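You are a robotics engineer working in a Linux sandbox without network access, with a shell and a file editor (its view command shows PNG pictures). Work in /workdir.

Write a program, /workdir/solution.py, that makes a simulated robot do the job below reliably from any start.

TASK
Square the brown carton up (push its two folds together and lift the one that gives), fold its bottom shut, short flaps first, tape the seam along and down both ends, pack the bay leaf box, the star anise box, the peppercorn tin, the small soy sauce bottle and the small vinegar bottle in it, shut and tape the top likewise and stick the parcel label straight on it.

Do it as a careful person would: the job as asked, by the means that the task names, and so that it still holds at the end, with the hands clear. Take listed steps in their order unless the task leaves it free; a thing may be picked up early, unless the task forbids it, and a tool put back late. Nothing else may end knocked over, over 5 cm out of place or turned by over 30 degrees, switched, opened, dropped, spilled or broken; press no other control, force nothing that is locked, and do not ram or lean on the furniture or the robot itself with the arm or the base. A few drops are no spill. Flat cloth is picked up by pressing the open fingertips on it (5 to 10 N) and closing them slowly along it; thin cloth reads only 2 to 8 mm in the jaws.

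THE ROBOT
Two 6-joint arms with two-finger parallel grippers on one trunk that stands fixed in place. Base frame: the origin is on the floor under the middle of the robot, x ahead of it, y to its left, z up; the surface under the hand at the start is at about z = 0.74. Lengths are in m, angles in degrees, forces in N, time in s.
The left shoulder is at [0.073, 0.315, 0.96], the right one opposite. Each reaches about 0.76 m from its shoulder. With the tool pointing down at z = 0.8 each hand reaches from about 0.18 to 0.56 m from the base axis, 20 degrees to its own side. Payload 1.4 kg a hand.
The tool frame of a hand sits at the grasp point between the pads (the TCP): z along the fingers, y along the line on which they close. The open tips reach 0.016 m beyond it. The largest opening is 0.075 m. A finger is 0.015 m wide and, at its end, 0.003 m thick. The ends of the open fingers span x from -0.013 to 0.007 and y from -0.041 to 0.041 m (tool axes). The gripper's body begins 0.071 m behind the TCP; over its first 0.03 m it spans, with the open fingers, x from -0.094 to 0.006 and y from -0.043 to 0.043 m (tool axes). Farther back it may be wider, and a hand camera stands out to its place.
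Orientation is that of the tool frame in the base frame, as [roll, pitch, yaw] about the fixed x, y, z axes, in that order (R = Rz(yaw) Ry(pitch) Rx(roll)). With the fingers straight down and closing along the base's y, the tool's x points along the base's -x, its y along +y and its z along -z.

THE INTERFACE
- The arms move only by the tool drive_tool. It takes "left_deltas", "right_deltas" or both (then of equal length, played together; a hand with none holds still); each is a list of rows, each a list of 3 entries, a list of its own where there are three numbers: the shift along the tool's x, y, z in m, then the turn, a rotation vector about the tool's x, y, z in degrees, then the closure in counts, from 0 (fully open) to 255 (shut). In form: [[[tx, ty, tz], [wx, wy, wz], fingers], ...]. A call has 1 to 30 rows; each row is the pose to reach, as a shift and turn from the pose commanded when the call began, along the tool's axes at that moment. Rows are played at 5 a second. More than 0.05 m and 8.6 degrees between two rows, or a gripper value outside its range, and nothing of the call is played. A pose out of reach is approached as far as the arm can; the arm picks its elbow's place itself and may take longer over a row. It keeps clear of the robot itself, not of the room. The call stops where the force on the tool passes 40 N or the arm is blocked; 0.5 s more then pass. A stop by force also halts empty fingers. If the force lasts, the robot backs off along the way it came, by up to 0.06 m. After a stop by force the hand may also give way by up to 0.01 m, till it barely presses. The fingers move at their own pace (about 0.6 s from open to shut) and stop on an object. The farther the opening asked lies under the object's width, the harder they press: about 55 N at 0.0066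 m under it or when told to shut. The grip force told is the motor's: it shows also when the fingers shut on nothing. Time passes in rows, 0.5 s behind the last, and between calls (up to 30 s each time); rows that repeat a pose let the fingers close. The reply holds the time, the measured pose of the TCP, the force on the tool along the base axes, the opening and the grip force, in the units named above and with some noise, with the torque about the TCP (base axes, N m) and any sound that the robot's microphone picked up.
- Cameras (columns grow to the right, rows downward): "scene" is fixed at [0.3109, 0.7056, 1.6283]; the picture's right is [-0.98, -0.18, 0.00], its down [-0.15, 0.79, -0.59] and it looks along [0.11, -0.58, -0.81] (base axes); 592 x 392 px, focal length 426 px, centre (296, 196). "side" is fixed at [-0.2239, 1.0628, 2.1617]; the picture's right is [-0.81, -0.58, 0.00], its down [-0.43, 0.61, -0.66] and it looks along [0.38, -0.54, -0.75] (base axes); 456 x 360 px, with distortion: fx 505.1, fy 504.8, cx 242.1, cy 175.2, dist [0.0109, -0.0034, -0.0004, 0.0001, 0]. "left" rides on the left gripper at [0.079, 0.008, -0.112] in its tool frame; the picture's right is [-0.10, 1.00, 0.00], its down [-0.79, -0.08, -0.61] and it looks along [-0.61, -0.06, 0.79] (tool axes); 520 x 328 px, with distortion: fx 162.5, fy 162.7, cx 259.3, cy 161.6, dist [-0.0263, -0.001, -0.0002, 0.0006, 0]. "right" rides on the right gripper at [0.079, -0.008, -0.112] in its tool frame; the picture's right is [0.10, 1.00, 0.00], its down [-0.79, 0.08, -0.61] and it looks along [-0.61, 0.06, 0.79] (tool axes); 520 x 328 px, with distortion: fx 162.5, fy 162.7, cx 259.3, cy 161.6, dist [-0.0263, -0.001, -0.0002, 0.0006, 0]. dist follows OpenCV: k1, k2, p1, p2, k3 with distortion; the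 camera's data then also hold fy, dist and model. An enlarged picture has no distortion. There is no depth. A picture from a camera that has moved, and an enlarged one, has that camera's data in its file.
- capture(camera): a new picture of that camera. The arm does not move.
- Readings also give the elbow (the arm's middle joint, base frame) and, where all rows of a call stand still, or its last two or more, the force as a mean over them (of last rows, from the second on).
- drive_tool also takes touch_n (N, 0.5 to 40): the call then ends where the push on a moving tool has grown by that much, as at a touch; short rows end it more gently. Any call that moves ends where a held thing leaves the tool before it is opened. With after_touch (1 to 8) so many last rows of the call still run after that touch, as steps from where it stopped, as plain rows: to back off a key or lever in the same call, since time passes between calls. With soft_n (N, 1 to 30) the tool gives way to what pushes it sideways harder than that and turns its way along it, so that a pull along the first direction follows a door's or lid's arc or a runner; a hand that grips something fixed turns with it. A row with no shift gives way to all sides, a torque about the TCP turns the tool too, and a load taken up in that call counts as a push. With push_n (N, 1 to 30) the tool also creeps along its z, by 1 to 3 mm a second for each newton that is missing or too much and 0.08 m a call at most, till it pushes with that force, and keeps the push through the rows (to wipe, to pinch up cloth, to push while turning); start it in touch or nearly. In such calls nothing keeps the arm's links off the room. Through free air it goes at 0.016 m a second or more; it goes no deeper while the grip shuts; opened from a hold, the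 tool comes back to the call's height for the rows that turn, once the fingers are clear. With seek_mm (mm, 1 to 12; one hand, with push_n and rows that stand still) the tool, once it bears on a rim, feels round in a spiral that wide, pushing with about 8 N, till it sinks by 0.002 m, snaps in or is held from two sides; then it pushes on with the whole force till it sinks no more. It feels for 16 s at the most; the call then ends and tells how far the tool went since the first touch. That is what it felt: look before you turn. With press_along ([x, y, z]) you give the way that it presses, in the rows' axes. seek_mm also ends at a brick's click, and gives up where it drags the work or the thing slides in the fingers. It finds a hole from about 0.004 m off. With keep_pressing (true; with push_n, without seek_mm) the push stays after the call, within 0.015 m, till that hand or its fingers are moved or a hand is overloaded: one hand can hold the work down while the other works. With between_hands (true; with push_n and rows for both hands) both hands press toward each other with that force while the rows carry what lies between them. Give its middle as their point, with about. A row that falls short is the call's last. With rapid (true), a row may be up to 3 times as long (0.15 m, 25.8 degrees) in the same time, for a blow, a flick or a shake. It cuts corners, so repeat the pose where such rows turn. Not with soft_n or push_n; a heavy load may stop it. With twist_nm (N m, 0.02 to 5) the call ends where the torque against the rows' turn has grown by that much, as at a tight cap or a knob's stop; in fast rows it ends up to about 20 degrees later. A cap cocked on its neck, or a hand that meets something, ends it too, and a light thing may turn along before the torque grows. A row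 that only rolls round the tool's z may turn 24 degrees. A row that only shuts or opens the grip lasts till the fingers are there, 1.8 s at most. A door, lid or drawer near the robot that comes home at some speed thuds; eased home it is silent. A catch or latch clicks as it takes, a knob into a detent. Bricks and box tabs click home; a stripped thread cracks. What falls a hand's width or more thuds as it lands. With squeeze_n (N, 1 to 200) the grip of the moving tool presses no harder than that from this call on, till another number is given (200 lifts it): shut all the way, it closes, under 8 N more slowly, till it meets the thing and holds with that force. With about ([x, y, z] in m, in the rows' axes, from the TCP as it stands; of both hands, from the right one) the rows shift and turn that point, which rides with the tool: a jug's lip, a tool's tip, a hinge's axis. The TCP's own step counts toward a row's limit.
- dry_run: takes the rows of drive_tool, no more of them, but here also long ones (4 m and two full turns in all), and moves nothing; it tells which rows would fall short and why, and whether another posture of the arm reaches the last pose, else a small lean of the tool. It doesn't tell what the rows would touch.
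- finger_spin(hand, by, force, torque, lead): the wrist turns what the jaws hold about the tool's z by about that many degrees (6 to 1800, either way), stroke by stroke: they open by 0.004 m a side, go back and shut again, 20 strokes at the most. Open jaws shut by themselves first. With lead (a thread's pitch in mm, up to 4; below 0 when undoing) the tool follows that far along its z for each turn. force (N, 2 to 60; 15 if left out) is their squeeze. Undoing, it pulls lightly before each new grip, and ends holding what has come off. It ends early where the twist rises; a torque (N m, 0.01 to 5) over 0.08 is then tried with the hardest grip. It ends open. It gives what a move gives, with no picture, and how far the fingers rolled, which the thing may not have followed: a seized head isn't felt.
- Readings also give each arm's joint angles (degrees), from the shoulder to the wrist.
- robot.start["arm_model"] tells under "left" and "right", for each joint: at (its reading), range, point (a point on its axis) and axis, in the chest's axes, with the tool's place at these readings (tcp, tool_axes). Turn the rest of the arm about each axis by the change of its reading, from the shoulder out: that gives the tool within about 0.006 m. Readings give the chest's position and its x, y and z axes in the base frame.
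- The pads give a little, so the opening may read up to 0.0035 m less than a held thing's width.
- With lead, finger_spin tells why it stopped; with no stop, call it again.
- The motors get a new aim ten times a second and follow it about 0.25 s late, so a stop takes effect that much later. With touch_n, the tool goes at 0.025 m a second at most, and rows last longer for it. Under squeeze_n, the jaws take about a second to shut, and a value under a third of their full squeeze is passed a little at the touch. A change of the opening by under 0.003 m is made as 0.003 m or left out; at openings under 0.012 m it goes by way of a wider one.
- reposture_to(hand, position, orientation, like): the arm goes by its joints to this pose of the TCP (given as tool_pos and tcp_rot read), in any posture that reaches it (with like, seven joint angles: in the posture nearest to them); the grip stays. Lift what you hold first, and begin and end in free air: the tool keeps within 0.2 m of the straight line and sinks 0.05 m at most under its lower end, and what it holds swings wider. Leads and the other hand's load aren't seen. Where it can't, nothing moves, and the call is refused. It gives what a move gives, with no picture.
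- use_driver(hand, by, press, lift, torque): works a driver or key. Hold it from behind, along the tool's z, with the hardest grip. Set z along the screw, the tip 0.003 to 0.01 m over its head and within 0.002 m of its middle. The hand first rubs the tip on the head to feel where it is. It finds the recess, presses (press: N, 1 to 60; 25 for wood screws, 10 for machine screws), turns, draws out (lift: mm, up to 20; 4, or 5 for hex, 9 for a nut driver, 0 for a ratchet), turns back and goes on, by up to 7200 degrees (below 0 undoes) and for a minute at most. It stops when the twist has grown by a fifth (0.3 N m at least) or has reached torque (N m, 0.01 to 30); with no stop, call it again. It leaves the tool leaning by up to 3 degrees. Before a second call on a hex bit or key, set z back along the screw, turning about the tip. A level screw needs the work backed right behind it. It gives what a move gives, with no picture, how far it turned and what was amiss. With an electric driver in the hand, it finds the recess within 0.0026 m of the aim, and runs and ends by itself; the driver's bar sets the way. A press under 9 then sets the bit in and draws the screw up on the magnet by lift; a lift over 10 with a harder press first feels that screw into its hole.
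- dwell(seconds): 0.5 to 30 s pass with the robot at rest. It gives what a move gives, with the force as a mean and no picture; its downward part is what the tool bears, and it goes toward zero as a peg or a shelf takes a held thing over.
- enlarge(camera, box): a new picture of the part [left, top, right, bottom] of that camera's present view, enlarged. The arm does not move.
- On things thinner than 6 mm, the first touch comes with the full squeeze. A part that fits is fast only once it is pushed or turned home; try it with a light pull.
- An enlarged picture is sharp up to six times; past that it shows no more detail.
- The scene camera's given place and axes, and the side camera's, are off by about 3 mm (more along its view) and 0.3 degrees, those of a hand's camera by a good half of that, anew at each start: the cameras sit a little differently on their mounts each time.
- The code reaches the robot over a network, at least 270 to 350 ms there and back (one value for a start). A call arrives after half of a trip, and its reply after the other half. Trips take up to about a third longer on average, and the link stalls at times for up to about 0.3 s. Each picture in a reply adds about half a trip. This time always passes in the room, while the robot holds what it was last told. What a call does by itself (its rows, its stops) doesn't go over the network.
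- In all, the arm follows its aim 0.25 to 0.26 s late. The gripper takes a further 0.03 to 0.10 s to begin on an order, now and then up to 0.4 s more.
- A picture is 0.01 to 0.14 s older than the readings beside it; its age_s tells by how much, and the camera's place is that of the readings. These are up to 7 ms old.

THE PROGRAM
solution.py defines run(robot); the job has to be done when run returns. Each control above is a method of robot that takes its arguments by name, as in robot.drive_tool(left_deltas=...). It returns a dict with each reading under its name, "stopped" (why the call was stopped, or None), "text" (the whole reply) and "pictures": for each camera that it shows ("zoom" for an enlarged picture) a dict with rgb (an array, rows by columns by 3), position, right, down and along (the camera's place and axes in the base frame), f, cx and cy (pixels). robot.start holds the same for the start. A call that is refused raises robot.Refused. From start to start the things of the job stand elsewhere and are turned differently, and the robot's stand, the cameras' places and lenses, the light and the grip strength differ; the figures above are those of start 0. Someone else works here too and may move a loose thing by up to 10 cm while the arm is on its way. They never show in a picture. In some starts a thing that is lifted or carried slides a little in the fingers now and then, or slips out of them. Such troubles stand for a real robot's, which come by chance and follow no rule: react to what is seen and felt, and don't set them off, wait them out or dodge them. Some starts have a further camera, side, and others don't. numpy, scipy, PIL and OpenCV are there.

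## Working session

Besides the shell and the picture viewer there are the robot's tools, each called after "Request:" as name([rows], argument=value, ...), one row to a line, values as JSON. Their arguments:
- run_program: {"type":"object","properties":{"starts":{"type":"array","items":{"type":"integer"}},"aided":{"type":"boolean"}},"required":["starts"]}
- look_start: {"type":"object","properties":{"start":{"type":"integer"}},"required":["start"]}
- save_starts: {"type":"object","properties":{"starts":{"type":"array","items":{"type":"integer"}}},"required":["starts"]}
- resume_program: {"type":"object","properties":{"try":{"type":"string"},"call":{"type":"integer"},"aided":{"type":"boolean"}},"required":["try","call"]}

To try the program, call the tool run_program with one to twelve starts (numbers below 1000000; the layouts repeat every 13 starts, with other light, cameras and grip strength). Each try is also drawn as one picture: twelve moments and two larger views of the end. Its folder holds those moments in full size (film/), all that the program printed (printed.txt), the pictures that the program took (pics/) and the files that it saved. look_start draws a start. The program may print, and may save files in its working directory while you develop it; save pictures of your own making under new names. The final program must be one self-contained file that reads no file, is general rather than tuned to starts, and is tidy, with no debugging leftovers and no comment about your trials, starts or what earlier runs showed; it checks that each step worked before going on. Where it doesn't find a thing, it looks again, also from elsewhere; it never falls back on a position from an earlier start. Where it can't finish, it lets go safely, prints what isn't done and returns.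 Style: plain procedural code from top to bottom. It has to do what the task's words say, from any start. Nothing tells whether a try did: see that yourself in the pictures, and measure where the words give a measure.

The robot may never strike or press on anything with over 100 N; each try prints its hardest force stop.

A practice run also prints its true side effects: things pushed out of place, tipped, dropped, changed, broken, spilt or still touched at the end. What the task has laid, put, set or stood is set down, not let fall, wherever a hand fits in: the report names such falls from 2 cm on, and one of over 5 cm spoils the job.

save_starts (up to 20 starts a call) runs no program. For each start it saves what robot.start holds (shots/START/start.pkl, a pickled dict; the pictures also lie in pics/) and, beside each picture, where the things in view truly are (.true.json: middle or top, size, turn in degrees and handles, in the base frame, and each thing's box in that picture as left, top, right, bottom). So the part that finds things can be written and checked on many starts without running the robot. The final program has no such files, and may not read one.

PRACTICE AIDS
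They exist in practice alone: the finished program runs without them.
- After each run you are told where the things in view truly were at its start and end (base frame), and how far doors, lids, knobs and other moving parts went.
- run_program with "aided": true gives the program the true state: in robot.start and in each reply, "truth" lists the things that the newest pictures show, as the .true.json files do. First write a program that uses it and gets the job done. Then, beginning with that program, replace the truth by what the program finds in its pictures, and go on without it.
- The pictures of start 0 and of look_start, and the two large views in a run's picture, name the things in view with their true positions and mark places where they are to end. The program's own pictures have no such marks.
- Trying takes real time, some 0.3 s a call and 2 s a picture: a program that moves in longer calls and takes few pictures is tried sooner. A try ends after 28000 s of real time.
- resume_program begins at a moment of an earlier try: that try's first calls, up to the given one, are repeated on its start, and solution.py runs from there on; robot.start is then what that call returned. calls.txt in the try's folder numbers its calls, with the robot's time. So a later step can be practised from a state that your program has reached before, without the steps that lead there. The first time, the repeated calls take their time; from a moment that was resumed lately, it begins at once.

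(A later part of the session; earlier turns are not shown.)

```bash
cd /workdir && cat new/n_label.py
```

```text
# ---------------------------------------------------------------- the label

LABEL_BALLS = np.array([[x, y, -0.02 - y / 3, 0.02] for x in (-0.025, 0.025) for y in (-0.03, 0, 0.03)])
DABS = np.array([tip_at(NONE, leaning(way, tilt, roll)) for way in (0, 90, 180, 270) for tilt in (10, 20, 30) for roll in ((90, -90) if way % 180 else (0, 180))])
PRESSES = np.array([tip_at(0.03 * Y, leaning(way, tilt, roll)) for way in range(0, 360, 45) for tilt in (22, 38) for roll in range(0, 360, 90)])


def label_spot(turn):
    """The label's place in the carton's frame: in the middle of the near flap, along the seam."""
    return placed(-0.034, 0, TOP, turn)


def label_grip(skew, flip, tilt):
    """The tool's pose, in the label's frame, for pinching its free end."""
    return tip_at([0.025 * sin(skew), -0.045 - 0.004 * sin(skew) ** 2, 0], leaning(90 + skew, 90 - tilt, 90 * flip))


def label_options():
    """Ways to pinch the label on its feeder and to lay it, as (skew, flip, tilt, turn), with the room for each pinch."""
    options = np.array(list(itertools.product(range(-90, 91, 15), (1, -1), (8, 16, 24, 32, 40), (0, 180))))
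    T = S["things"]["label"] @ np.array([label_grip(*option[:3]) for option in options])
    return options, np.min([ease("right", one, room("label"), (), 0.03) for one in (T, backed(T, 0.05), moved(T, 0.06 * UP))], 0)


def laying(option, height=0.0):
    """The tool's pose over the carton; a pinch that is both skewed and tilted turns the label in the jaws, which is made up for."""
    skew, flip, tilt, turn = option
    twist = math.degrees((1 - cos(tilt)) / 2 * sin(2 * skew))
    return moved(label_spot(turn - twist) @ label_grip(skew, flip, 26), (height + 0.004) * UP)


def drawn_out(T, out, up):
    return moved(T, up * UP - out * unit(T[:3, 2] * (X + Y)))


def laying_ways(options):
    """The tool's poses, in the carton's frame, for laying the label, for coming to it and for leaving it."""
    return [np.array([drawn_out(laying(option), out, up) for option in options]) for out, up in ((0, 0), (0, 0.07), (0.04, 0.04))]


def holding(B, option):
    """The left hand's pose, in the carton's frame, for holding the label down while the right hand lets it go, and the room it has."""
    poses = label_spot(option[3]) @ PRESSES
    score = press_room(B, poses, room("carton"), np.vstack([outline("right", B @ T[0]) for T in laying_ways([option])]))
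    return poses[score.argmax()], score.max()


def dab_room(L):
    """The room that each hand has for each way of dabbing all over a label at L."""
    corners = [L @ pose([x, y, z]) @ DABS for x in (-0.026, 0.026) for y in (-0.05, 0.05) for z in (0, 0.05)]
    return np.array([np.min([ease(hand, T, room("carton")) for T in corners], 0) for hand in HANDS])


def label_flaws(options):
    return np.abs(options[:, 0]) / 500 + np.maximum(options[:, 2] - 20, 0) / 100


def sliding(B, then):
    return [B @ pose(WAIST)] + line(B @ pose(WAIST), then @ pose(WAIST), 0.02, 5.0)


def labelling_place(B, nip_choice):
    """A place off the gun's home where the right hand can lay the label on the carton."""
    options, score = label_options()
    score = np.minimum(score, 0.7) - label_flaws(options)
    options = np.unique(options[score > score.max() - 0.1] * [1, 1, 0, 1], axis=0)
    ways = laying_ways(options)
    needs = [("right", T, 0.012, None) for T in ways]
    needs += [(hand, pose(WAIST + 0.035 * SIDE[hand] * X) @ nip_choice[hand][0], WIDE, None) for hand in HANDS]

    def further(then):
        laid = np.min([ease("right", then @ T, room("carton"), (), 0.012) for T in ways], 0)
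        laid = max(min(laid[k], holding(then, options[k])[1]) for k in np.argsort(-laid)[:3])
        scores = [*nip_scores(nip_choice, sliding(B, then)).values(), dab_room(then @ label_spot(0))]
        return min(*[score.max() for score in scores], laid, 0.75) - np.dot(apart(B, then), [0.25, 0.0008])

    return best_place(needs, ON_BOTTOM, np.arange(0, 141, 10), further, 0.025, avoid=[block(S["gun's home"], [-0.19, -0.08, -0.03], [0.16, 0.07, 0.1])])[0]


def shift_carton():
    then = S["things"]["carton"] = carry(WAIST, labelling_place, sliding)
    rest(*HANDS)
    find_carton()
    log("  shifted", truth_line("shifted"))  #dbg
    if not close(S["things"]["carton"], then, 0.03, 15):
        raise Trouble("the carton has not come along")


def label_on(T, least):
    """The label's pose if the half away from its free end lies flat near the pose T and shows that clearly, else None."""
    found, score = find(glance(T[:3, 3], 0.12), HALF_LABEL_PROBES, T[2, 3], T[:2, 3] - 0.04, T[:2, 3] + 0.04, yaw_of(T) + np.arange(-24, 25, 6), 0.008)
    log("  label on", mm((inv(T) @ found)[:2, 3]), round(yaw_of(inv(T) @ found), 1), round(score, 2), true_miss("label", found))  #dbg
    return found if score > least else None


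def label_option():
    """The best way to pinch the label and to lay it on the carton where that stands."""
    B, (options, score) = S["things"]["carton"], label_options()
    for T in laying_ways(options):
        score = np.minimum(score, ease("right", B @ T, room("carton"), (), 0.012))
    few = np.argsort(label_flaws(options) - np.minimum(score, 0.7))[:12]
    options, score = options[few], np.minimum(score[few], [holding(B, option)[1] for option in options[few]])
    k = (np.minimum(score, 0.7) - label_flaws(options)).argmax()
    log("  label grip", options[k], score[k].round(2))  #dbg
    return options[k]


def take_label():
    """Pinches the label's free end and peels it off the feeder; returns how it is pinched."""
    S["things"].setdefault("label", S["things"]["feeder"])
    for _ in range(5):
        option = label_option()
        grip = label_grip(*option[:3])
        travel("right", backed(S["things"]["label"] @ grip, 0.055), room(), 0.03)
        stayed = look_again("label", ["right"])
        L = S["things"]["feeder"] = S["things"]["label"]
        if not stayed:
            continue
        go("right", backed(L @ grip, 0.035), step=0.012)
        settle("right", backed(L @ grip, 0.035), 3)
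        go("right", told("right") @ pose([0, 0, 0.035]), step=0.01)
        settle("right", L @ grip, 3)
        jaws("right", 0.0, squeeze_n=40)
        go("right", *[moved(told("right"), up * UP - back * L[:3, 1]) for up, back in ((0.02, 0.008), (0.09, 0.02))], step=0.008)
        S["load"]["right"] = carried(inv(grip), LABEL_BALLS)
        travel("right", S["things"]["carton"] @ laying(option, 0.085), room("label"))
        if label_on(L, 0.45) is None:
            S["things"].pop("label")
            return option
        S["load"]["right"] = None
    raise Trouble("the label could not be taken")


def lay_label(option):
    """Lowers the label on its spot and shifts it there until it lies straight; the left hand holds it down while the right one lets go."""
    if not find_carton(()):
        travel("right", S["things"]["carton"] @ laying(option, 0.085), room())
    B = aimed = S["things"]["carton"]
    for height in (0.085, 0.06, 0.04, 0.025, 0.012, 0.004, 0.0):
        servo({"right": effort(B @ laying(option, height))})
    spot = S["label spot"] = label_spot(option[3])
    S["load"]["right"], hold = None, holding(B, option)[0]
    travel("left", moved(B @ hold, 0.05 * UP), room(), 0.0)
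    shot("laid", "left")  #dbg
    for _ in range(2):
        lies = label_on(B @ spot, 0.8)
        if lies is None or close(lies, B @ spot, 0.016, 5):
            break
        aimed = B @ spot @ inv(lies) @ aimed
        for height in (0.015, 0.015, 0.004, 0.0):
            servo({"right": effort(aimed @ laying(option, height))})
        with contextlib.suppress(Trouble):
            find_carton(())
        B = S["things"]["carton"]
    press_down(B @ hold, 9)
    jaws("right", 0.012)
    go("right", drawn_out(told("right"), 0.028, 0), drawn_out(told("right"), 0.04, 0.04), step=0.006)
    shot("let go", "left")  #dbg
    go("left", here("left"), moved(here("left"), 0.05 * UP), step=0.015)


def put_label():
    if "label spot" not in S:
        lay_label(take_label())


def press_label():
    """Presses the label on with the fingertips, from its middle outward; rubbing would drag the carton."""
    L = S["things"]["carton"] @ S["label spot"]
    score = dab_room(L)
    h, k = np.unravel_index(score.argmax(), score.shape)
    hand, dab = HANDS[h], DABS[k]
    log("  dab", hand, k, score[h, k].round(2))  #dbg
    rest(OTHER[hand])
    travel(hand, L @ pose(0.045 * UP) @ dab, room(), 0.0)
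    for x in (0, 0.026, -0.026):
        for y in (0, 0.016, 0.033, 0.049, -0.016, -0.033, -0.049):
            over, down = L @ pose([x, y, 0.01]) @ dab, L @ pose([x, y, 0]) @ dab
            servo({hand: effort(over)}, 0.02)
            play({hand: [moved(T, S["trim"][hand]) for T in [down] + [pushing(hand, down, -7 * UP)] * 3 + [over]]})
    go(hand, moved(told(hand), 0.04 * UP))
    rest(hand)
    find_carton()
    lies = label_on(S["things"]["carton"] @ S["label spot"], 0.4)
    shot("labelled", "scene", radius=0.14)  #dbg
    if lies is None or apart(lies, S["things"]["carton"] @ S["label spot"])[1] > 8:
        raise Trouble("the label does not lie straight on the carton")
```

```bash
cd /workdir && python3 tmp/t16.py 108 2>&1 | cut -c1-220 | head -50; cat tmp/t16.py
```

```text
108_100 5 .....rr.....S.. top 65 z [42, 37, 23, 15, 4, -6, -15, 0, 9] y 121 101 [28, 27, 27, 23] 
108_100 9 ....r.r.rS.rS.. top 62 z [38, 34, 21, 12, 1, -9, -13, -2, 6] y 124 116 [29, 26, 24, 23] 
108_101 5 .....rr.....S.. top 65 z [44, 35, 21, 13, 3, -7, -13, -3, 6] y 112 94 [25, 25, 23, 10] 
108_101 9 .....rr.rS.rS.. top 62 z [40, 32, 21, 11, 1, -8, -12, -3, 6] y 126 125 [22, 21, 20, 20] 
108_112 5 .....rr.r...S.. top 58 z [41, 33, 23, 11, 1, -9, -16, -7, 2] y 100 80 [27, 27, 25, 25] 
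108_112 9 ....r..rrS.rS.. top 62 z [37, 35, 22, 10, 1, -8, -14, -2, 6] y 117 117 [22, 21, 20, 20] 
108_91 5 .....rr....S... top 66 z [44, 37, 25, 12, 4, -4, -12, -2, 5] y 102 73 [27, 25, 23, 17] 
108_91 5 .....rr.r..S... top 28 z [41, 30, 21, 11, 0, -8, -8, 2, 8] y 105 102 [24, 24, 22, 22] 
108_91 9 .....rr.rS.S... top 65 z [38, 36, 24, 14, 4, -7, -9, 1, 10] y 125 125 [23, 20, 21, 20] 
108_92 5 .....r.rr..S... top 68 z [46, 41, 24, 16, 6, -3, -9, 3, 10] y 111 87 [25, 27, 26, 26] 
108_92 5 .....rr.r..S... top 23 z [40, 30, 22, 11, 2, -8, -9, 1, 8] y 106 104 [26, 27, 26, 26] 
108_92 9 ....r...rS.S... top 68 z [40, 38, 29, 16, 8, -3, -3, 6, 15] y 130 129 [24, 23, 22, 22] 
108_93 5 .....r.rr..S... top 66 z [42, 39, 24, 13, 4, -4, -14, -1, 6] y 107 91 [24, 20, 21, 20] 
108_93 9 ....rrr.rS.rS.. top 68 z [42, 40, 27, 17, 6, -3, -6, 7, 16] y 126 124 [23, 20, 21, 21] 
108_94 5 .....r.rr...S.. top 64 z [42, 37, 25, 13, 3, -6, -12, -3, 8] y 118 116 [25, 25, 24, 24] 
108_94 9 ....rr.rrS.rS.. top 66 z [41, 40, 30, 16, 6, -5, -11, 1, 11] y 124 124 [22, 21, 21, 20] 
108_96 5 .....rr.r..S... top 49 z [46, 34, 21, 13, 4, -5, -15, -5, 3] y 93 78 [23, 21, 21, 20] 
108_96 5 ....r.r.r...S.. top 67 z [39, 36, 25, 14, 5, -4, -9, 4, 12] y 126 126 [-99, -99, -99, -99] 
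108_96 9 .......rrS.rS.. top 68 z [42, 40, 28, 16, 5, -4, -6, 4, 12] y 119 119 [23, 21, 21, 21] 
108_97 5 .....r.rr..S... top 63 z [44, 36, 22, 14, 4, -5, -14, -3, 5] y 105 86 [22, 21, 21, 21] 
108_97 9 ....r..rr.SrS.. top 63 z [38, 34, 22, 12, 3, -6, -11, -1, 7] y 127 127 [22, 22, 22, 22] 
108_98 5 ....r.r.r..S... top 47 z [41, 33, 23, 12, 2, -7, -18, -6, 2] y 101 85 [28, 27, 28, 28] 
108_98 9 ....r..rrS.S... top 60 z [35, 33, 19, 8, -2, -10, -15, -5, 3] y 122 122 [23, 21, 22, 21] 
import re,glob,sys
for f in sorted(glob.glob('/workdir/runs/*_start*/log.txt')):
    n=int(f.split('/')[-2].split('_')[0])
    if n<int(sys.argv[1]): continue
    rows=[]; step=0
    for l in open(f):
        if l.startswith('CHECK'): step=int(l.split()[1])+1
        m=re.match(r'roll \[(-?\d+) (-?\d+)\] (\d+) ([\d.]+) at \[(-?\d+) (-?\d+) (-?\d+)\](.*)',l)
        if m: rows.append(m)
        if l.startswith('tape [') and len(rows)>14:
            v=[int(x) for x in re.findall(r'-?\d+',l)]
            s=''.join(('S' if 'snap' in r[8] else 'r' if 'rip' in r[8] else '.') for r in rows[-15:])
            print(f.split('/')[-2].replace('start',''),step,s,'top',rows[-16][7],'z',[int(r[7]) for r in rows[-10:-1]],'y',rows[-10][6],rows[-5][6],v[-4:],'SHORT' if min(v[-4:])<5 and min(v[-4:])>-50 else '')
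            rows=[]
```

```bash
cd /workdir && cat new/g_sight.py
```

```text
# ---------------------------------------------------------------- finding the squared carton by its edges

def edge_maps(picture):
    """For a fine and a coarse search, and eight directions each: how much more of an edge there is at a pixel than round about."""
    if "edges" not in picture:
        logs = np.log(cv2.GaussianBlur(picture["rgb"].astype(np.float32), (0, 0), 0.9) + 10)
        shades = np.dstack([logs.mean(2), 1.5 * (logs[..., 0] - logs[..., 2])])
        gx, gy = (cv2.Sobel(shades, cv2.CV_32F, *order) / 8 for order in ((1, 0), (0, 1)))
        fine, coarse = [], []
        for angle in np.arange(8) * 22.5:
            over, along = (np.linalg.norm(float(cos(a)) * gx + float(sin(a)) * gy, axis=2) for a in (angle, angle + 90))
            edge = np.maximum(over - 1.5 * along, 0)
            edge /= edge + 0.025
            wide = cv2.dilate(cv2.GaussianBlur(edge, (0, 0), 1), np.ones((7, 7), np.uint8))
            fine.append(cv2.GaussianBlur(edge, (0, 0), 1.3) - cv2.blur(edge, (31, 31)))
            coarse.append(cv2.GaussianBlur(wide, (0, 0), 1.5) - cv2.blur(wide, (41, 41)))
        picture["edges"] = np.vstack(fine), np.vstack(coarse)
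    return picture["edges"]


def carton_edges(upper, lower):
    """Points on the carton's edges and the edges' directions there, in its own frame."""
    lines = [([a * ON_SIDE, b * END, -HALF[2]], [a * ON_SIDE, b * END, HALF[2]]) for a in (-1, 1) for b in (-1, 1)]
    if upper == SHUT:
        lines += [([x, -END, TOP], [x, END, TOP]) for x in (-TAPE / 2, TAPE / 2)]
    for name, (F, low, high) in panels(upper, lower).items():
        if "wall" not in name:
            angle = (lower if "below" in name else upper)[name.split()[0]]
            rim = apply(F, [[x, CARD / 2 if angle < 70 else CARD, z] for x, z in ((low[0], 0), (low[0], high[2]), (high[0], high[2]), (high[0], 0))])
            lines += (list(zip(rim, rim[1:])) if angle < 70 else []) + ([(rim[0], rim[3])] if angle > 30 else [])
    rows = [np.r_[p, unit(np.subtract(b, a))] for a, b in lines for p in np.linspace(a, b, 2 * round(np.linalg.norm(np.subtract(b, a)) / 0.01) + 1)[1::2]]
    return np.array(rows)


def unhidden(points, eye, upper, lower):
    """Which points, in the carton's frame, none of its panels hides from an eye."""
    free, starts = np.ones(len(points), bool), points + 0.008 * unit(eye - points)
    for F, low, high in panels(upper, lower).values():
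        a, b = apply(inv(F), starts) - CARD / 2 * Y, apply(inv(F), eye) - CARD / 2 * Y
        share = a[:, 1] / (a[:, 1] - b[1] + 1e-9)
        hit = (a + share[:, None] * (b - a))[:, ::2]
        free &= ~((share > 0) & (share < 1) & (hit > np.array(low)[::2] - 0.003).all(1) & (hit < np.array(high)[::2] + 0.003).all(1))
    return free


def edge_match(picture, edges, B, level):
    """For each of many poses of the carton, the sum of the edge map over its edges' points, and how many of them are in sight."""
    places = B[:, None, :3, 3] + edges[:, :3] @ B[:, :3, :3].transpose(0, 2, 1)
    uv, distance = project(picture, places)
    way = project(picture, places + 0.004 * edges[:, 3:] @ B[:, :3, :3].transpose(0, 2, 1))[0] - uv
    weight = (sample(picture["sight"], uv, cv2.INTER_NEAREST) > distance + 0.01) * np.minimum(np.linalg.norm(way, axis=-1) / 3, 1)
    uv[..., 1] += np.round(np.arctan2(-way[..., 0], way[..., 1]) * 8 / math.pi) % 8 * len(picture["rgb"])
    return (weight * sample(edge_maps(picture)[level], uv)).sum(1), weight.sum(1)


def fit_carton(pictures, within, turn, before, upper, lower):
    """The carton, shifted and turned on the table from where it was before, as it best fits the pictures; its walls' shear; and how clearly it shows."""
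    edges, loose = carton_edges(upper, lower), upper == lower == OPEN

    def poses(numbers, sheared=True):
        shear = np.eye(3) + sheared * loose * (rot(UP, numbers[:, 3]) - np.eye(3)) * X
        return pose(before[:3, 3] + numbers[:, :3] * (X + Y), rot(UP, numbers[:, 2]) @ before[:3, :3] @ shear)

    def judge(near, level, every=1):
        back = inv(poses(near[None], False)[0])
        shown = [edges[unhidden(edges[:, :3], apply(back, picture["T"][:3, 3]), upper, lower)][::every] for picture in pictures]
        return lambda numbers: np.sum([edge_match(picture, own, poses(numbers), level) for picture, own in zip(pictures, shown) if len(own)], 0)

    tries = np.pad(lattice((-within, -within), (within, within), 0.007, np.arange(-turn, turn + 1, 4)), ((0, 0), (0, 1)))
    rough, results = judge(np.zeros(4), 1, 3), []
    for start in [np.zeros(4)] + peaks(tries, np.concatenate([rough(part)[0] for part in np.array_split(tries, len(tries) // 2000)]), 4, 0.02):
        for level, spread in [(1, [0.005, 0.005, 3, 6])] * (1 + loose) + [(0, [0.003, 0.003, 1.5, 2.5])]:
            fine = judge(start, level)
            start = best_of(lambda numbers: fine(numbers)[0], start, spread, 4, 80)[0]
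        results.append((*fine(start[None])[:, 0], start))
    total, count, best = max(results, key=lambda result: result[0])
    rival = max([other for other, _, numbers in results if np.linalg.norm((numbers - best)[:3] * [1, 1, 0.002]) > 0.02] + [0])
    D.setdefault("fits", []).append("%.2f/%.2f/%d" % (total / (count + 40), 1 - rival / max(total, 1e-6), count))  #dbg
    return poses(best[None], False)[0], loose * best[3], total / (count + 40) * (1 if rival < 0.87 * total else 0.5)


def expect(B, upper, lower):
    """Notes how the carton is about to lie, and that it may instead be found as it was."""
    S["other_ways"] = [(S["things"]["carton"], S["upper"], S["lower"])]
    S["things"]["carton"], S["upper"], S["lower"] = B, dict(upper), dict(lower)


def find_carton(free=HANDS):
    """Finds the squared carton anew, at need with the free hands looking from elsewhere; tells whether it has stayed where it was."""
    before, pictures = S["things"]["carton"], []
    ways = [(before, S["upper"], S["lower"])] + S["other_ways"]
    for k, (radius, within, turn) in enumerate(((0.22, 0.13, 32), (0.32, 0.13, 64), (0.36, 0.2, 88))):
        stations = look_out(free if k == 2 else (), before[:3, 3])
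        pictures = pictures * (k < 2) + glance(before[:3, 3], radius)
        fits = [(*fit_carton(pictures, within, turn, *way), *way[1:]) for way in ways]
        B, shear, score, upper, lower = max(fits, key=lambda fit: fit[2] * (1.2 if fit is fits[0] else 1))
        carton_seen(pictures, B, fits)  #dbg
        if score > 0.13:
            S.update(shear=shear, upper=upper, lower=lower, other_ways=[])
            return has_stayed("carton", B, stations)
    raise Trouble("the carton is not to be seen as it should stand")


def stands():
    return S["things"]["carton"][2, 2] > 0.9


def tape_shows(pictures):
    """For spots along the shut carton's seam and down its ends: 1 if they show tape, which is redder than the card beside it, -1 if they are bare, 0 if unseen."""
    B = S["things"]["carton"]
    spots = np.array([[0, y, TOP, *UP] for y in np.linspace(-0.1, 0.1, 11)] + [[0, s * END, TOP - z, *(s * Y)] for s in (-1, 1) for z in (0.012, 0.022, 0.032, 0.042)])
    places = np.stack([apply(B, spots[:, :3] + x * X) for x in (-0.008, 0, 0.008, -0.047, -0.037, 0.037, 0.047)])
    best = np.full(len(spots), -9.0)
    for picture in pictures:
        logs = np.log(cv2.GaussianBlur(picture["rgb"].astype(np.float32), (0, 0), 1.2) + 5)
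        red = sample(logs[..., 0] - logs[..., 1], project(picture, places)[0])
        seen = in_sight(picture, places).all(0) & ((unit(picture["T"][:3, 3] - places[0]) * (spots[:, 3:] @ B[:3, :3].T)).sum(1) > 0.25)
        best[seen] = np.maximum(best, red[:3].mean(0) - red[3:].mean(0))[seen]
    log("  tape", (np.maximum(best, -0.99) * 100).round().astype(int))  #dbg
    return np.where(best > np.where(spots[:, 5] > 0, 0.085, 0.04), 1, -1) * (best > -9)
```

```bash
cd /workdir && for s in 91 92 96; do echo == $s; grep -n "^tape \[\|^  tape \[\|Trouble\|not done\|CHECK" runs/108_start$s/log.txt | cut -c1-200 | head -20; done; grep -c . runs/108_start91/log.txt
```

```text
== 91
13:CHECK 0 look at the table t=108.8 cpu=52 10:40 285MB
18:CHECK 1 lay the tape gun ready t=135.6 cpu=54 10:41 285MB
56:CHECK 2 square the carton up t=434.0 cpu=67 10:47 285MB
63:CHECK 3 stand the carton on its top flaps t=481.1 cpu=73 10:48 285MB
84:CHECK 4 fold its bottom flaps t=671.1 cpu=86 10:53 285MB
135:tape [24 24 24 23 23 23 23 23 23 23 23 6 5 3 4 27 25 23 17]
136:tape [24 24 24 23 23 23 23 23 23 23 23 6 5 3 4 27 25 23 17]
137:tape [24 24 24 24 23 23 23 23 23 23 23 6 5 3 4 27 25 23 17]
191:tape [24 24 24 23 24 23 23 23 23 23 23 11 10 10 10 24 24 22 22]
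192:CHECK 5 tape its bottom t=1077.5 cpu=105 11:03 285MB
209:CHECK 6 turn it over t=1223.1 cpu=122 11:06 285MB
256:CHECK 7 pack the goods t=1499.3 cpu=138 11:12 285MB
277:CHECK 8 fold its top flaps t=1691.2 cpu=148 11:18 285MB
329:tape [24 22 23 23 23 24 24 24 23 23 24 13 13 13 15 23 20 21 20]
330:CHECK 9 tape its top t=1880.8 cpu=155 11:24 285MB
336:CHECK 10 move it off the tape gun's place t=1931.2 cpu=160 11:25 285MB
342:CHECK 11 lay the label on it t=1991.5 cpu=163 11:27 285MB
346:CHECK 12 press the label on t=2088.9 cpu=166 11:29 285MB
351:CHECK 13 put the tape gun back t=2121.1 cpu=167 11:30 285MB
== 92
12:CHECK 0 look at the table t=115.7 cpu=53 10:40 308MB
17:CHECK 1 lay the tape gun ready t=144.2 cpu=55 10:41 308MB
40:CHECK 2 square the carton up t=344.6 cpu=63 10:45 308MB
47:CHECK 3 stand the carton on its top flaps t=391.6 cpu=70 10:46 308MB
68:CHECK 4 fold its bottom flaps t=584.9 cpu=84 10:51 308MB
119:tape [23 22 24 23 22 21 22 23 23 23 23 5 5 4 3 25 27 26 26]
120:tape [24 23 24 23 22 22 22 23 23 23 23 5 5 4 3 25 27 26 26]
121:tape [24 23 24 23 22 22 22 23 23 23 23 5 5 4 3 26 27 27 27]
175:tape [23 22 23 23 23 22 22 23 23 23 23 9 8 9 10 26 27 26 26]
176:CHECK 5 tape its bottom t=997.1 cpu=105 11:01 308MB
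190:CHECK 6 turn it over t=1142.6 cpu=127 11:05 308MB
238:CHECK 7 pack the goods t=1453.5 cpu=145 11:11 308MB
259:CHECK 8 fold its top flaps t=1649.2 cpu=156 11:17 308MB
310:tape [22 22 22 23 22 22 23 24 24 24 25 17 18 18 17 24 23 22 22]
311:CHECK 9 tape its top t=1836.9 cpu=164 11:23 308MB
318:CHECK 10 move it off the tape gun's place t=1890.5 cpu=169 11:24 308MB
326:CHECK 11 lay the label on it t=1962.2 cpu=175 11:27 308MB
330:CHECK 12 press the label on t=2056.1 cpu=178 11:29 308MB
335:CHECK 13 put the tape gun back t=2089.6 cpu=180 11:29 308MB
== 96
13:CHECK 0 look at the table t=107.8 cpu=53 10:40 283MB
18:CHECK 1 lay the tape gun ready t=139.6 cpu=54 10:41 283MB
43:CHECK 2 square the carton up t=354.9 cpu=62 10:45 283MB
50:CHECK 3 stand the carton on its top flaps t=399.3 cpu=66 10:46 283MB
71:CHECK 4 fold its bottom flaps t=588.8 cpu=79 10:51 283MB
122:tape [2 21 21 21 21 21 22 20 21 21 21 0 7 11 11 23 21 21 20]
123:tape [2 21 21 21 21 21 22 20 21 21 21 0 7 11 11 23 21 21 20]
124:tape [2 21 22 22 21 21 22 22 21 21 21 0 7 11 11 23 21 21 20]
178:tape [21 22 21 21 20 20 20 20 19 -99 -99 -99 15 15 16 -99 -99 -99 -99]
179:tape [21 22 21 21 20 20 20 20 20 22 22 -99 15 15 16 -99 -99 -99 -99]
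180:tape [22 22 21 21 21 21 21 22 20 22 22 -99 15 15 16 -99 -99 -99 -99]
181:CHECK 5 tape its bottom t=1007.1 cpu=98 11:02 283MB
196:CHECK 6 turn it over t=1135.4 cpu=111 11:05 283MB
234:CHECK 7 pack the goods t=1378.3 cpu=126 11:10 283MB
255:CHECK 8 fold its top flaps t=1558.0 cpu=136 11:15 283MB
307:tape [21 22 22 22 22 22 22 22 22 22 23 14 14 14 14 23 21 21 21]
308:CHECK 9 tape its top t=1744.0 cpu=143 11:21 283MB
316:CHECK 10 move it off the tape gun's place t=1798.6 cpu=147 11:23 283MB
324:CHECK 11 lay the label on it t=1864.1 cpu=152 11:25 283MB
328:CHECK 12 press the label on t=1961.8 cpu=155 11:27 283MB
351
```

```bash
cd /workdir && grep -n "^roll\|^roof\|^tape" runs/108_start91/log.txt | head -60 | cut -c1-170
```

```text
76:roll far 45.0 [6 2 -1] [-1. 1. -3.]
77:roll far 80.0 [3 3 -2] [0. 1. -1.]
78:roll far 46 [2 0 -1] [-1. 0. 2.]
81:roll near 80.0 [-1 0 -1] [-0. 0. 0.]
82:roll near 46 [2 0 -1] [-0. -0. -0.]
88:roof [0 -1 4] c=[462 -133 911] y=45 t=90 lw=90 B:l92,r90,f90,b90 T:l0
89:roll [-146 -5] 86 0 at [0 -146 -13] trim [0 1 5]
90:roll [-134 -5] 86 0 at [2 -135 -5] trim [-1 1 4]
91:roll [-126 -5] 86 2 at [-2 -122 -7] trim [1 0 5]
92:roll [-126 -5] 86 5 at [-3 -117 -8] trim [3 0 7]
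93:roll [-126 -5] 86 5 at [-2 -116 -8] trim [5 0 8]
94:roll [-116 4] 86 5.0 at [0 -113 1] trim [5 0 10]
95:roll [-116 13] 86 5.0 at [0 -113 11] trim [5 0 12]
96:roll [-116 23] 86 5.0 at [-1 -112 20] trim [5 0 14] heard: rip
97:roll [-116 32] 86 4.4 at [0 -112 31] trim [5 0 15] heard: rip
98:roll [-116 41] 86 3.8 at [1 -112 43] trim [4 0 13]
99:roll [-116 50] 86 3.1 at [0 -113 51] trim [4 0 13]
100:roll [-116 80] 86 0 at [2 -117 86] trim [3 0 9]
101:roll [-104 78] 86 0 at [0 -103 80] trim [3 -1 8]
102:roll [-92 74] 86 0 at [-1 -92 75] trim [3 -1 7]
103:roll [-92 64] 86 2.5 at [7 -97 69] trim [-2 1 0] heard: rip
104:roll [-92 64] 86 5 at [3 -95 68] trim [-4 3 0]
105:roll [-77 64] 82 5 at [-1 -82 68] trim [-3 6 0] heard: rip
106:roll [-62 64] 80 5 at [-1 -64 68] trim [-3 8 0] heard: rip
107:roll [-46 64] 78 5 at [-1 -45 68] trim [-2 7 0] heard: rip
108:roll [-31 64] 75 5 at [0 -32 68] trim [-2 8 0] heard: rip
109:roll [-15 64] 75 5 at [1 -17 68] trim [-3 10 0] heard: rip
110:roll [0 64] 75 5 at [0 -2 68] trim [-3 11 0]
111:roll [18 64] 66 5 at [-1 23 68] trim [-3 7 0] heard: rip
112:roll [35 64] 58 5 at [-4 37 67] trim [0 6 0]
113:roll [53 64] 49 5 at [-5 52 66] trim [3 6 0] heard: rip
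114:roll [70 64] 40 5 at [-1 71 66] trim [4 5 0] heard: rip
115:roll [85 66] 40 6 at [-2 81 65] trim [6 8 0] heard: rip
116:roll [93 66] 40 6 at [-3 90 65] trim [8 10 0]
117:roll [101 66] 40 5.5 at [0 99 65] trim [8 12 0] heard: rip
118:roll [109 66] 40 3.5 at [1 109 66] trim [7 12 0]
119:roll [118 69] 40 0 at [5 126 64] trim [4 6 3]
120:roll [146 66] 40 0 at [2 148 64] trim [3 4 4]
121:roll [146 42] 40 0 at [3 149 49] trim [1 2 -1]
122:roll [134 42] 40 0 at [-2 136 37] trim [2 0 3]
123:roll [126 42] 40 2.5 at [-2 123 42] trim [4 0 2]
124:roll [123 42] 40 6.5 at [-10 102 44] trim [11 0 0] heard: rip
125:roll [102 32] 40 6.5 at [-13 70 37] trim [20 0 -3] heard: rip
126:roll [100 23] 40 6.5 at [-10 70 25] trim [27 0 -4]
127:roll [100 14] 40 6.5 at [-2 72 12] trim [28 0 -3]
128:roll [100 5] 40 6.5 at [-1 72 4] trim [28 0 -3]
129:roll [100 -4] 40 6.5 at [0 73 -4] trim [28 0 -3]
130:roll [100 -4] 48 4.5 at [6 75 -12] trim [24 0 2] heard: snap
131:roll [100 -4] 56 4.5 at [12 79 -2] trim [16 0 1]
132:roll [100 -4] 64 4.5 at [16 83 5] trim [5 0 -6]
133:roll [121 -4] 50 0 at [5 123 -11] trim [1 -2 -2]
135:tape [24 24 24 23 23 23 23 23 23 23 23 6 5 3 4 27 25 23 17]
136:tape [24 24 24 23 23 23 23 23 23 23 23 6 5 3 4 27 25 23 17]
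137:tape [24 24 24 24 23 23 23 23 23 23 23 6 5 3 4 27 25 23 17]
144:roof [0 0 4] c=[520 -147 911] y=65 t=90 lw=90 B:l92,r90,f90,b90 T:l0
145:roll [-146 -5] 86 0 at [-4 -143 -17] trim [3 -2 8]
146:roll [-134 -5] 86 0 at [-1 -134 -8] trim [4 -2 10]
147:roll [-126 -5] 86 2 at [0 -124 -6] trim [4 0 10]
148:roll [-126 -5] 86 5 at [0 -116 -5] trim [4 0 9]
149:roll [-126 -5] 86 5 at [0 -116 -5] trim [4 0 9]
```

```bash
cd /workdir && ls runs/108_start91/ | head -60; ls runs/108_start91/ | grep -c taped; grep -n "def keep" -A14 dev/dev.py; cat tmp/mont.py
```

```text
calls.txt
ck0.pkl
ck1.pkl
ck10.pkl
ck11.pkl
ck12.pkl
ck13.pkl
ck2.pkl
ck3.pkl
ck4.pkl
ck5.pkl
ck6.pkl
ck7.pkl
ck8.pkl
ck9.pkl
film
film.png
log.txt
m0.jpg
m1.jpg
m2.jpg
m3.jpg
m4.jpg
pics
printed.txt
rec01.pkl
rec02.pkl
rec03.pkl
solution.py
0
26:def keep(tag, im):
27-    im = cv2.resize(np.ascontiguousarray(im[..., ::-1]), (520, 344), interpolation=cv2.INTER_AREA)
28-    cv2.putText(im, tag, (4, 16), cv2.FONT_HERSHEY_SIMPLEX, 0.55, (0, 255, 255), 2); SHOTS.append(im)
29-    k = (len(SHOTS) - 1) // 9 * 9; ims = SHOTS[k:k + 9]; n = 3 if len(ims) > 4 else 2
30-    ims = ims + [np.zeros_like(im)] * (-len(ims) % n)
31-    cv2.imwrite(f"m{k//9}.jpg", np.vstack([np.hstack(ims[i:i + n]) for i in range(0, len(ims), n)]), [1, 88])
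32-def shot(tag, camera=None, place=None, radius=0.2):
33-    camera = camera or list(S["whole"])[-1]
34-    camera = camera if camera in HANDS or camera in S["whole"] else "scene"
35-    place = S["things"]["carton"][:3, 3] + 0.03 * UP if place is None else place
36-    picture = look(camera, place, radius); keep(tag, picture["rgb"]); return picture
37-def peek(camera="scene"): note(S["robot"].capture(camera=camera))
38-def true_carton():
39-    """The carton's pose from the truth, shifted into the program's own frame; its way up is what the program believes."""
40-    B, f = S["things"]["carton"], D["recent"]
#!/usr/bin/env python3
"""mont.py rundir n n n ... [-w width] -> tmp/mont.jpg"""
import sys,glob,cv2,numpy as np
a=sys.argv[1:]; W=520
if '-w' in a: i=a.index('-w'); W=int(a[i+1]); a=a[:i]+a[i+2:]
ims=[]
for x in a:
    if not x.isdigit() or '_' in x: run=glob.glob(f'/workdir/runs/{x}*')[0]; continue
    for f in glob.glob(f'{run}/pics/{int(x):03d}_*.png'):
        im=cv2.resize(cv2.imread(f),(W,W*2//3),interpolation=cv2.INTER_AREA); cv2.putText(im,run[-2:]+' '+f.split('/')[-1][:-4],(4,16),cv2.FONT_HERSHEY_SIMPLEX,0.55,(0,255,255),2); ims.append(im)
n=3 if len(ims)>4 else 2
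ims+=[np.zeros_like(ims[0])]*(-len(ims)%n)
cv2.imwrite('/workdir/tmp/mont.jpg',np.vstack([np.hstack(ims[i:i+n]) for i in range(0,len(ims),n)]),[1,88])
```

View /workdir/runs/108_start91/m0.jpg

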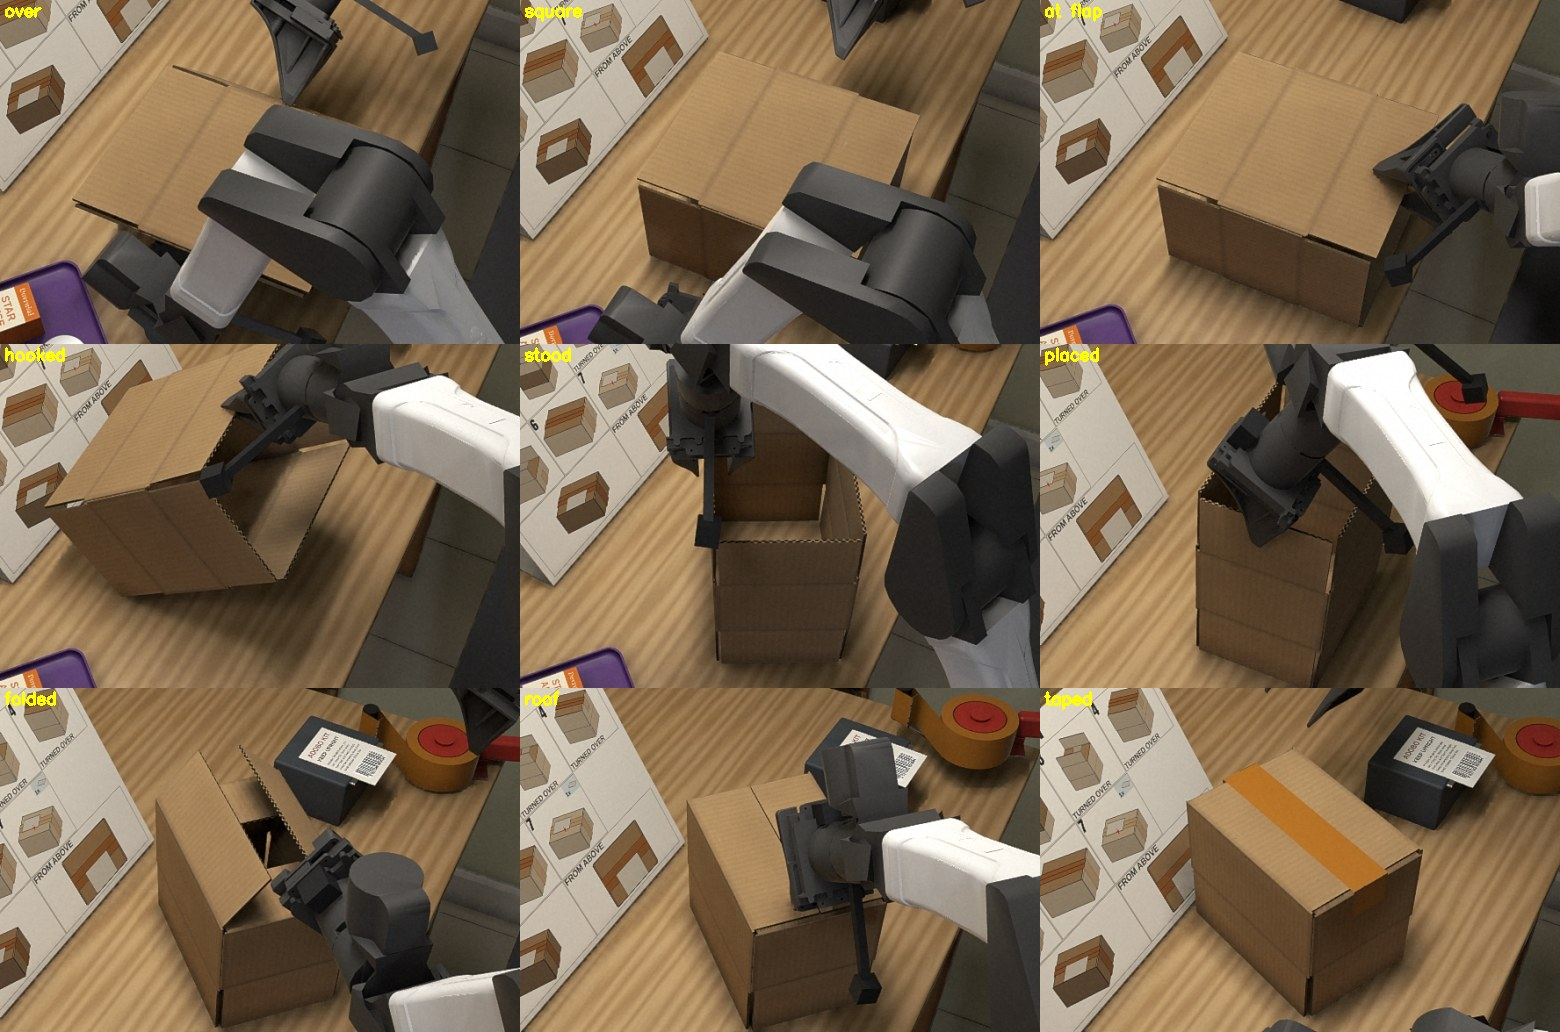

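View /workdir/runs/108_start96/m0.jpg

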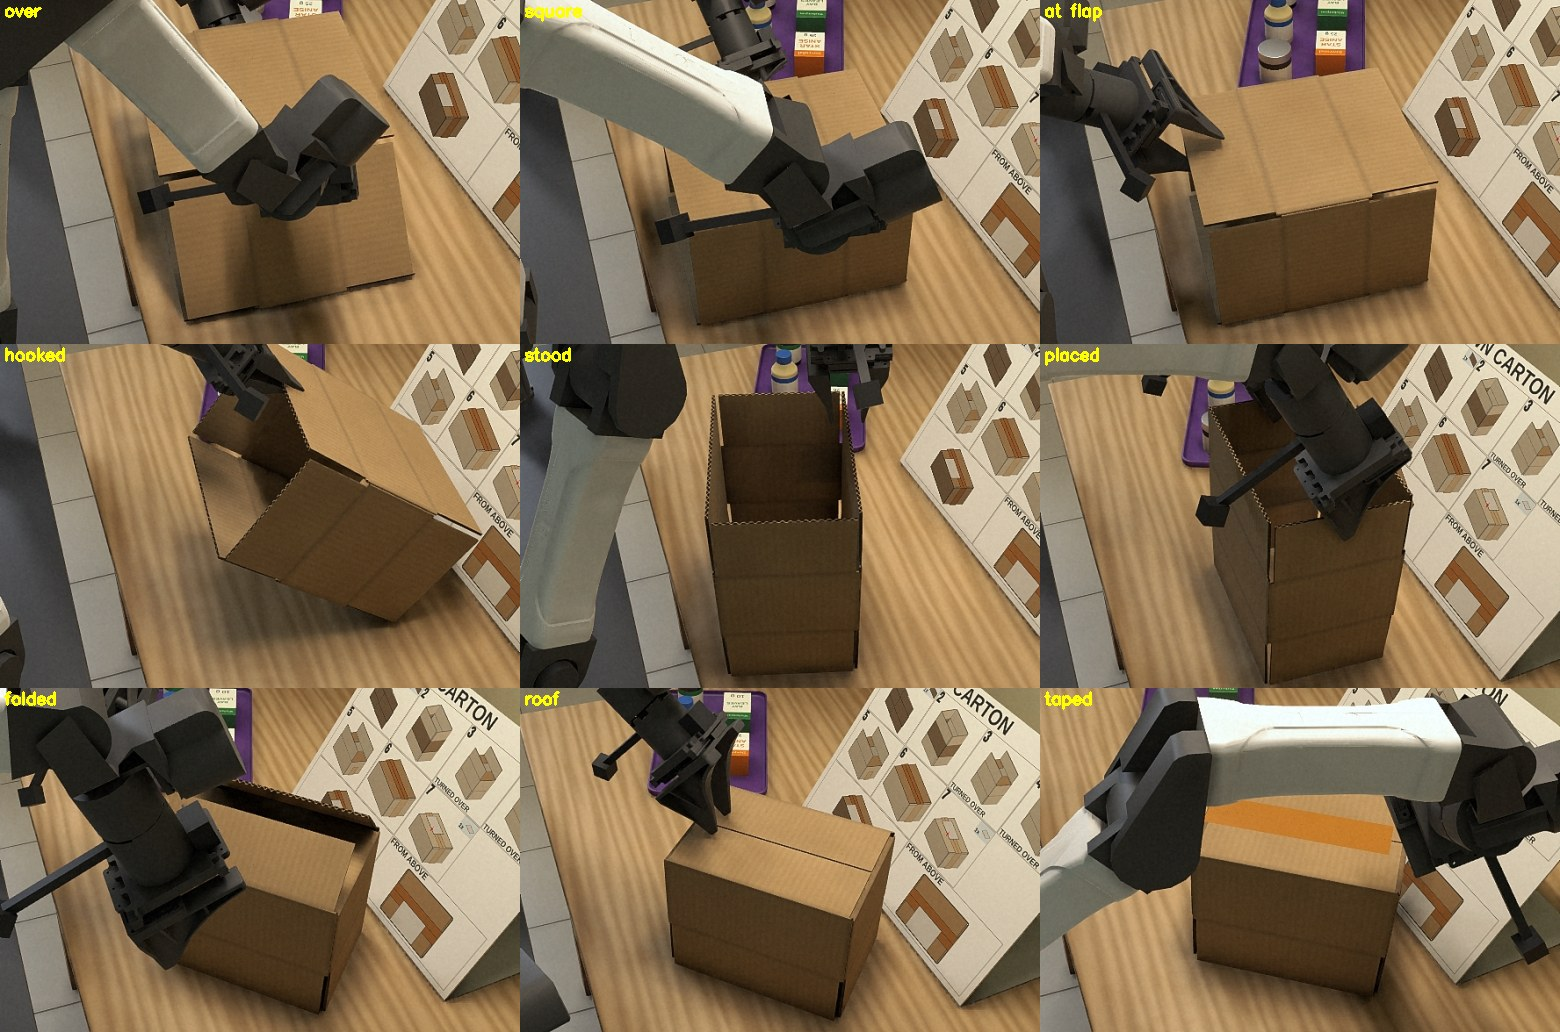

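View /workdir/runs/108_start91/m1.jpg

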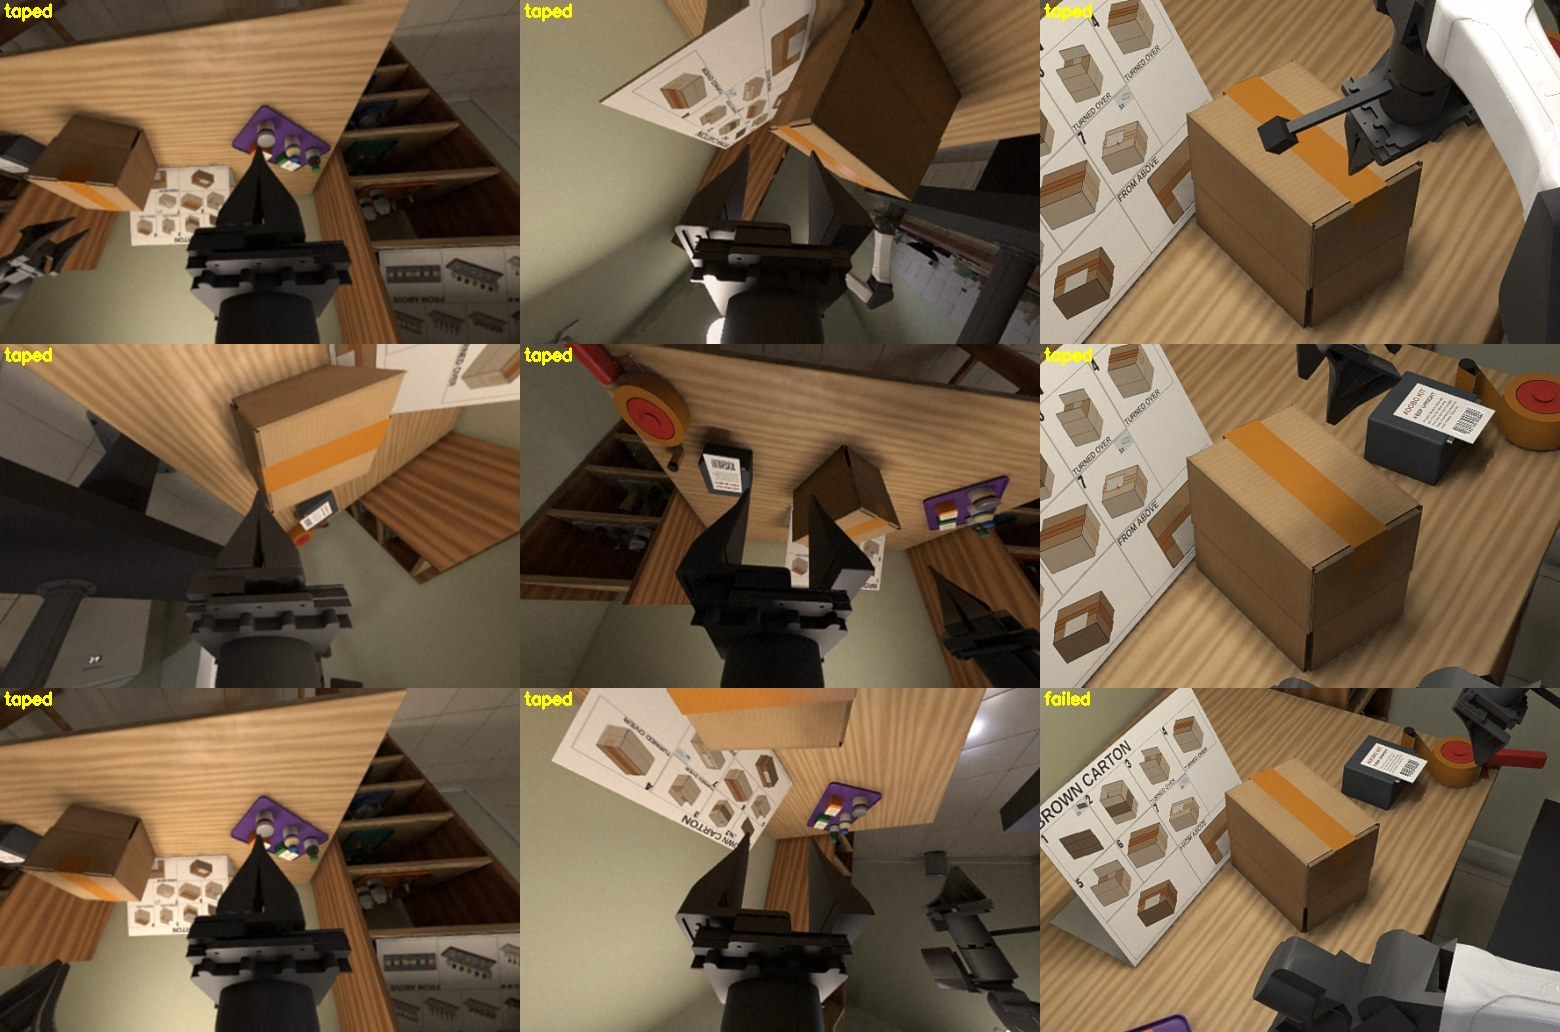

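```bash
cd /workdir && grep -n "^roll\|^roof\|^tape" runs/108_start96/log.txt | sed -n '6,52p' | cut -c1-120
```

```text
75:roof [0 0 5] c=[448 -153 911] y=46 t=90 lw=90 B:l96,r90,f90,b90 T:l0
76:roll [-146 -5] 86 0 at [-3 -146 -12] trim [2 0 4]
77:roll [-134 -5] 86 0 at [1 -135 -5] trim [1 2 4]
78:roll [-126 -5] 86 2 at [-2 -122 -5] trim [2 0 4]
79:roll [-126 -5] 86 5 at [-1 -117 -7] trim [3 0 5]
80:roll [-126 -5] 86 5 at [-1 -116 -7] trim [4 0 7]
81:roll [-116 4] 86 5.0 at [0 -112 3] trim [3 0 7]
82:roll [-116 13] 86 5.0 at [-1 -111 9] trim [4 0 10]
83:roll [-116 23] 86 5.0 at [-1 -110 20] trim [5 0 12] heard: rip
84:roll [-116 32] 86 4.4 at [-2 -110 31] trim [6 0 12] heard: rip
85:roll [-116 41] 86 3.8 at [-1 -110 42] trim [7 0 12]
86:roll [-116 50] 86 3.1 at [1 -110 51] trim [6 0 11]
87:roll [-116 80] 86 0 at [4 -118 84] trim [3 1 9]
88:roll [-104 78] 86 0 at [0 -105 83] trim [2 1 6]
89:roll [-92 74] 86 0 at [1 -92 75] trim [2 1 5]
90:roll [-92 64] 86 2.5 at [3 -92 64] trim [0 1 0] heard: snap, rip
91:roll [-92 64] 86 5 at [2 -92 63] trim [-2 1 0]
92:roll [-77 64] 82 5 at [-3 -80 64] trim [0 3 0]
93:roll [-62 64] 80 5 at [-1 -63 64] trim [1 4 0] heard: rip
94:roll [-46 64] 78 5 at [0 -46 64] trim [1 4 0] heard: rip
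95:roll [-31 64] 75 5 at [0 -30 64] trim [1 3 0] heard: rip
96:roll [-15 64] 75 5 at [0 -18 64] trim [1 5 0] heard: rip
97:roll [0 64] 75 5 at [0 -2 64] trim [1 6 0] heard: rip
98:roll [18 64] 66 5 at [-1 20 65] trim [2 4 0] heard: rip
99:roll [35 64] 58 5 at [-1 36 65] trim [3 3 0] heard: rip
100:roll [53 64] 49 5 at [-3 52 64] trim [5 4 0]
101:roll [70 64] 40 5 at [0 70 64] trim [5 4 0] heard: rip
102:roll [85 64] 40 6 at [-2 82 64] trim [6 6 0]
103:roll [93 64] 40 6 at [-2 90 64] trim [7 9 0] heard: rip
104:roll [101 64] 40 5.5 at [-1 99 64] trim [8 10 0]
105:roll [109 64] 40 3.5 at [0 122 49] trim [8 1 0]
106:roll [118 67] 40 0 at [4 118 59] trim [5 1 6]
107:roll [146 64] 40 0 at [3 144 67] trim [3 2 4]
108:roll [146 40] 40 0 at [3 146 48] trim [1 2 -1]
109:roll [134 40] 40 0 at [-1 136 37] trim [1 0 2]
110:roll [126 40] 40 2.5 at [-5 117 44] trim [5 0 -1]
111:roll [117 40] 40 6.5 at [-13 93 46] trim [15 0 -4] heard: rip
112:roll [100 31] 40 6.5 at [-7 76 34] trim [20 0 -6] heard: rip
113:roll [100 22] 40 6.5 at [-1 77 21] trim [21 0 -6]
114:roll [100 13] 40 6.5 at [0 78 13] trim [21 0 -5] heard: rip
115:roll [100 4] 40 6.5 at [1 78 4] trim [20 0 -6]
116:roll [100 -6] 40 6.5 at [1 78 -5] trim [20 0 -6]
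117:roll [100 -6] 48 4.5 at [2 78 -15] trim [18 0 0] heard: snap
118:roll [100 -6] 56 4.5 at [8 81 -5] trim [13 0 0]
119:roll [100 -6] 64 4.5 at [15 84 3] trim [3 0 -6]
120:roll [121 -6] 50 0 at [2 121 -10] trim [1 0 -3]
122:tape [2 21 21 21 21 21 22 20 21 21 21 0 7 11 11 23 21 21 20]
```

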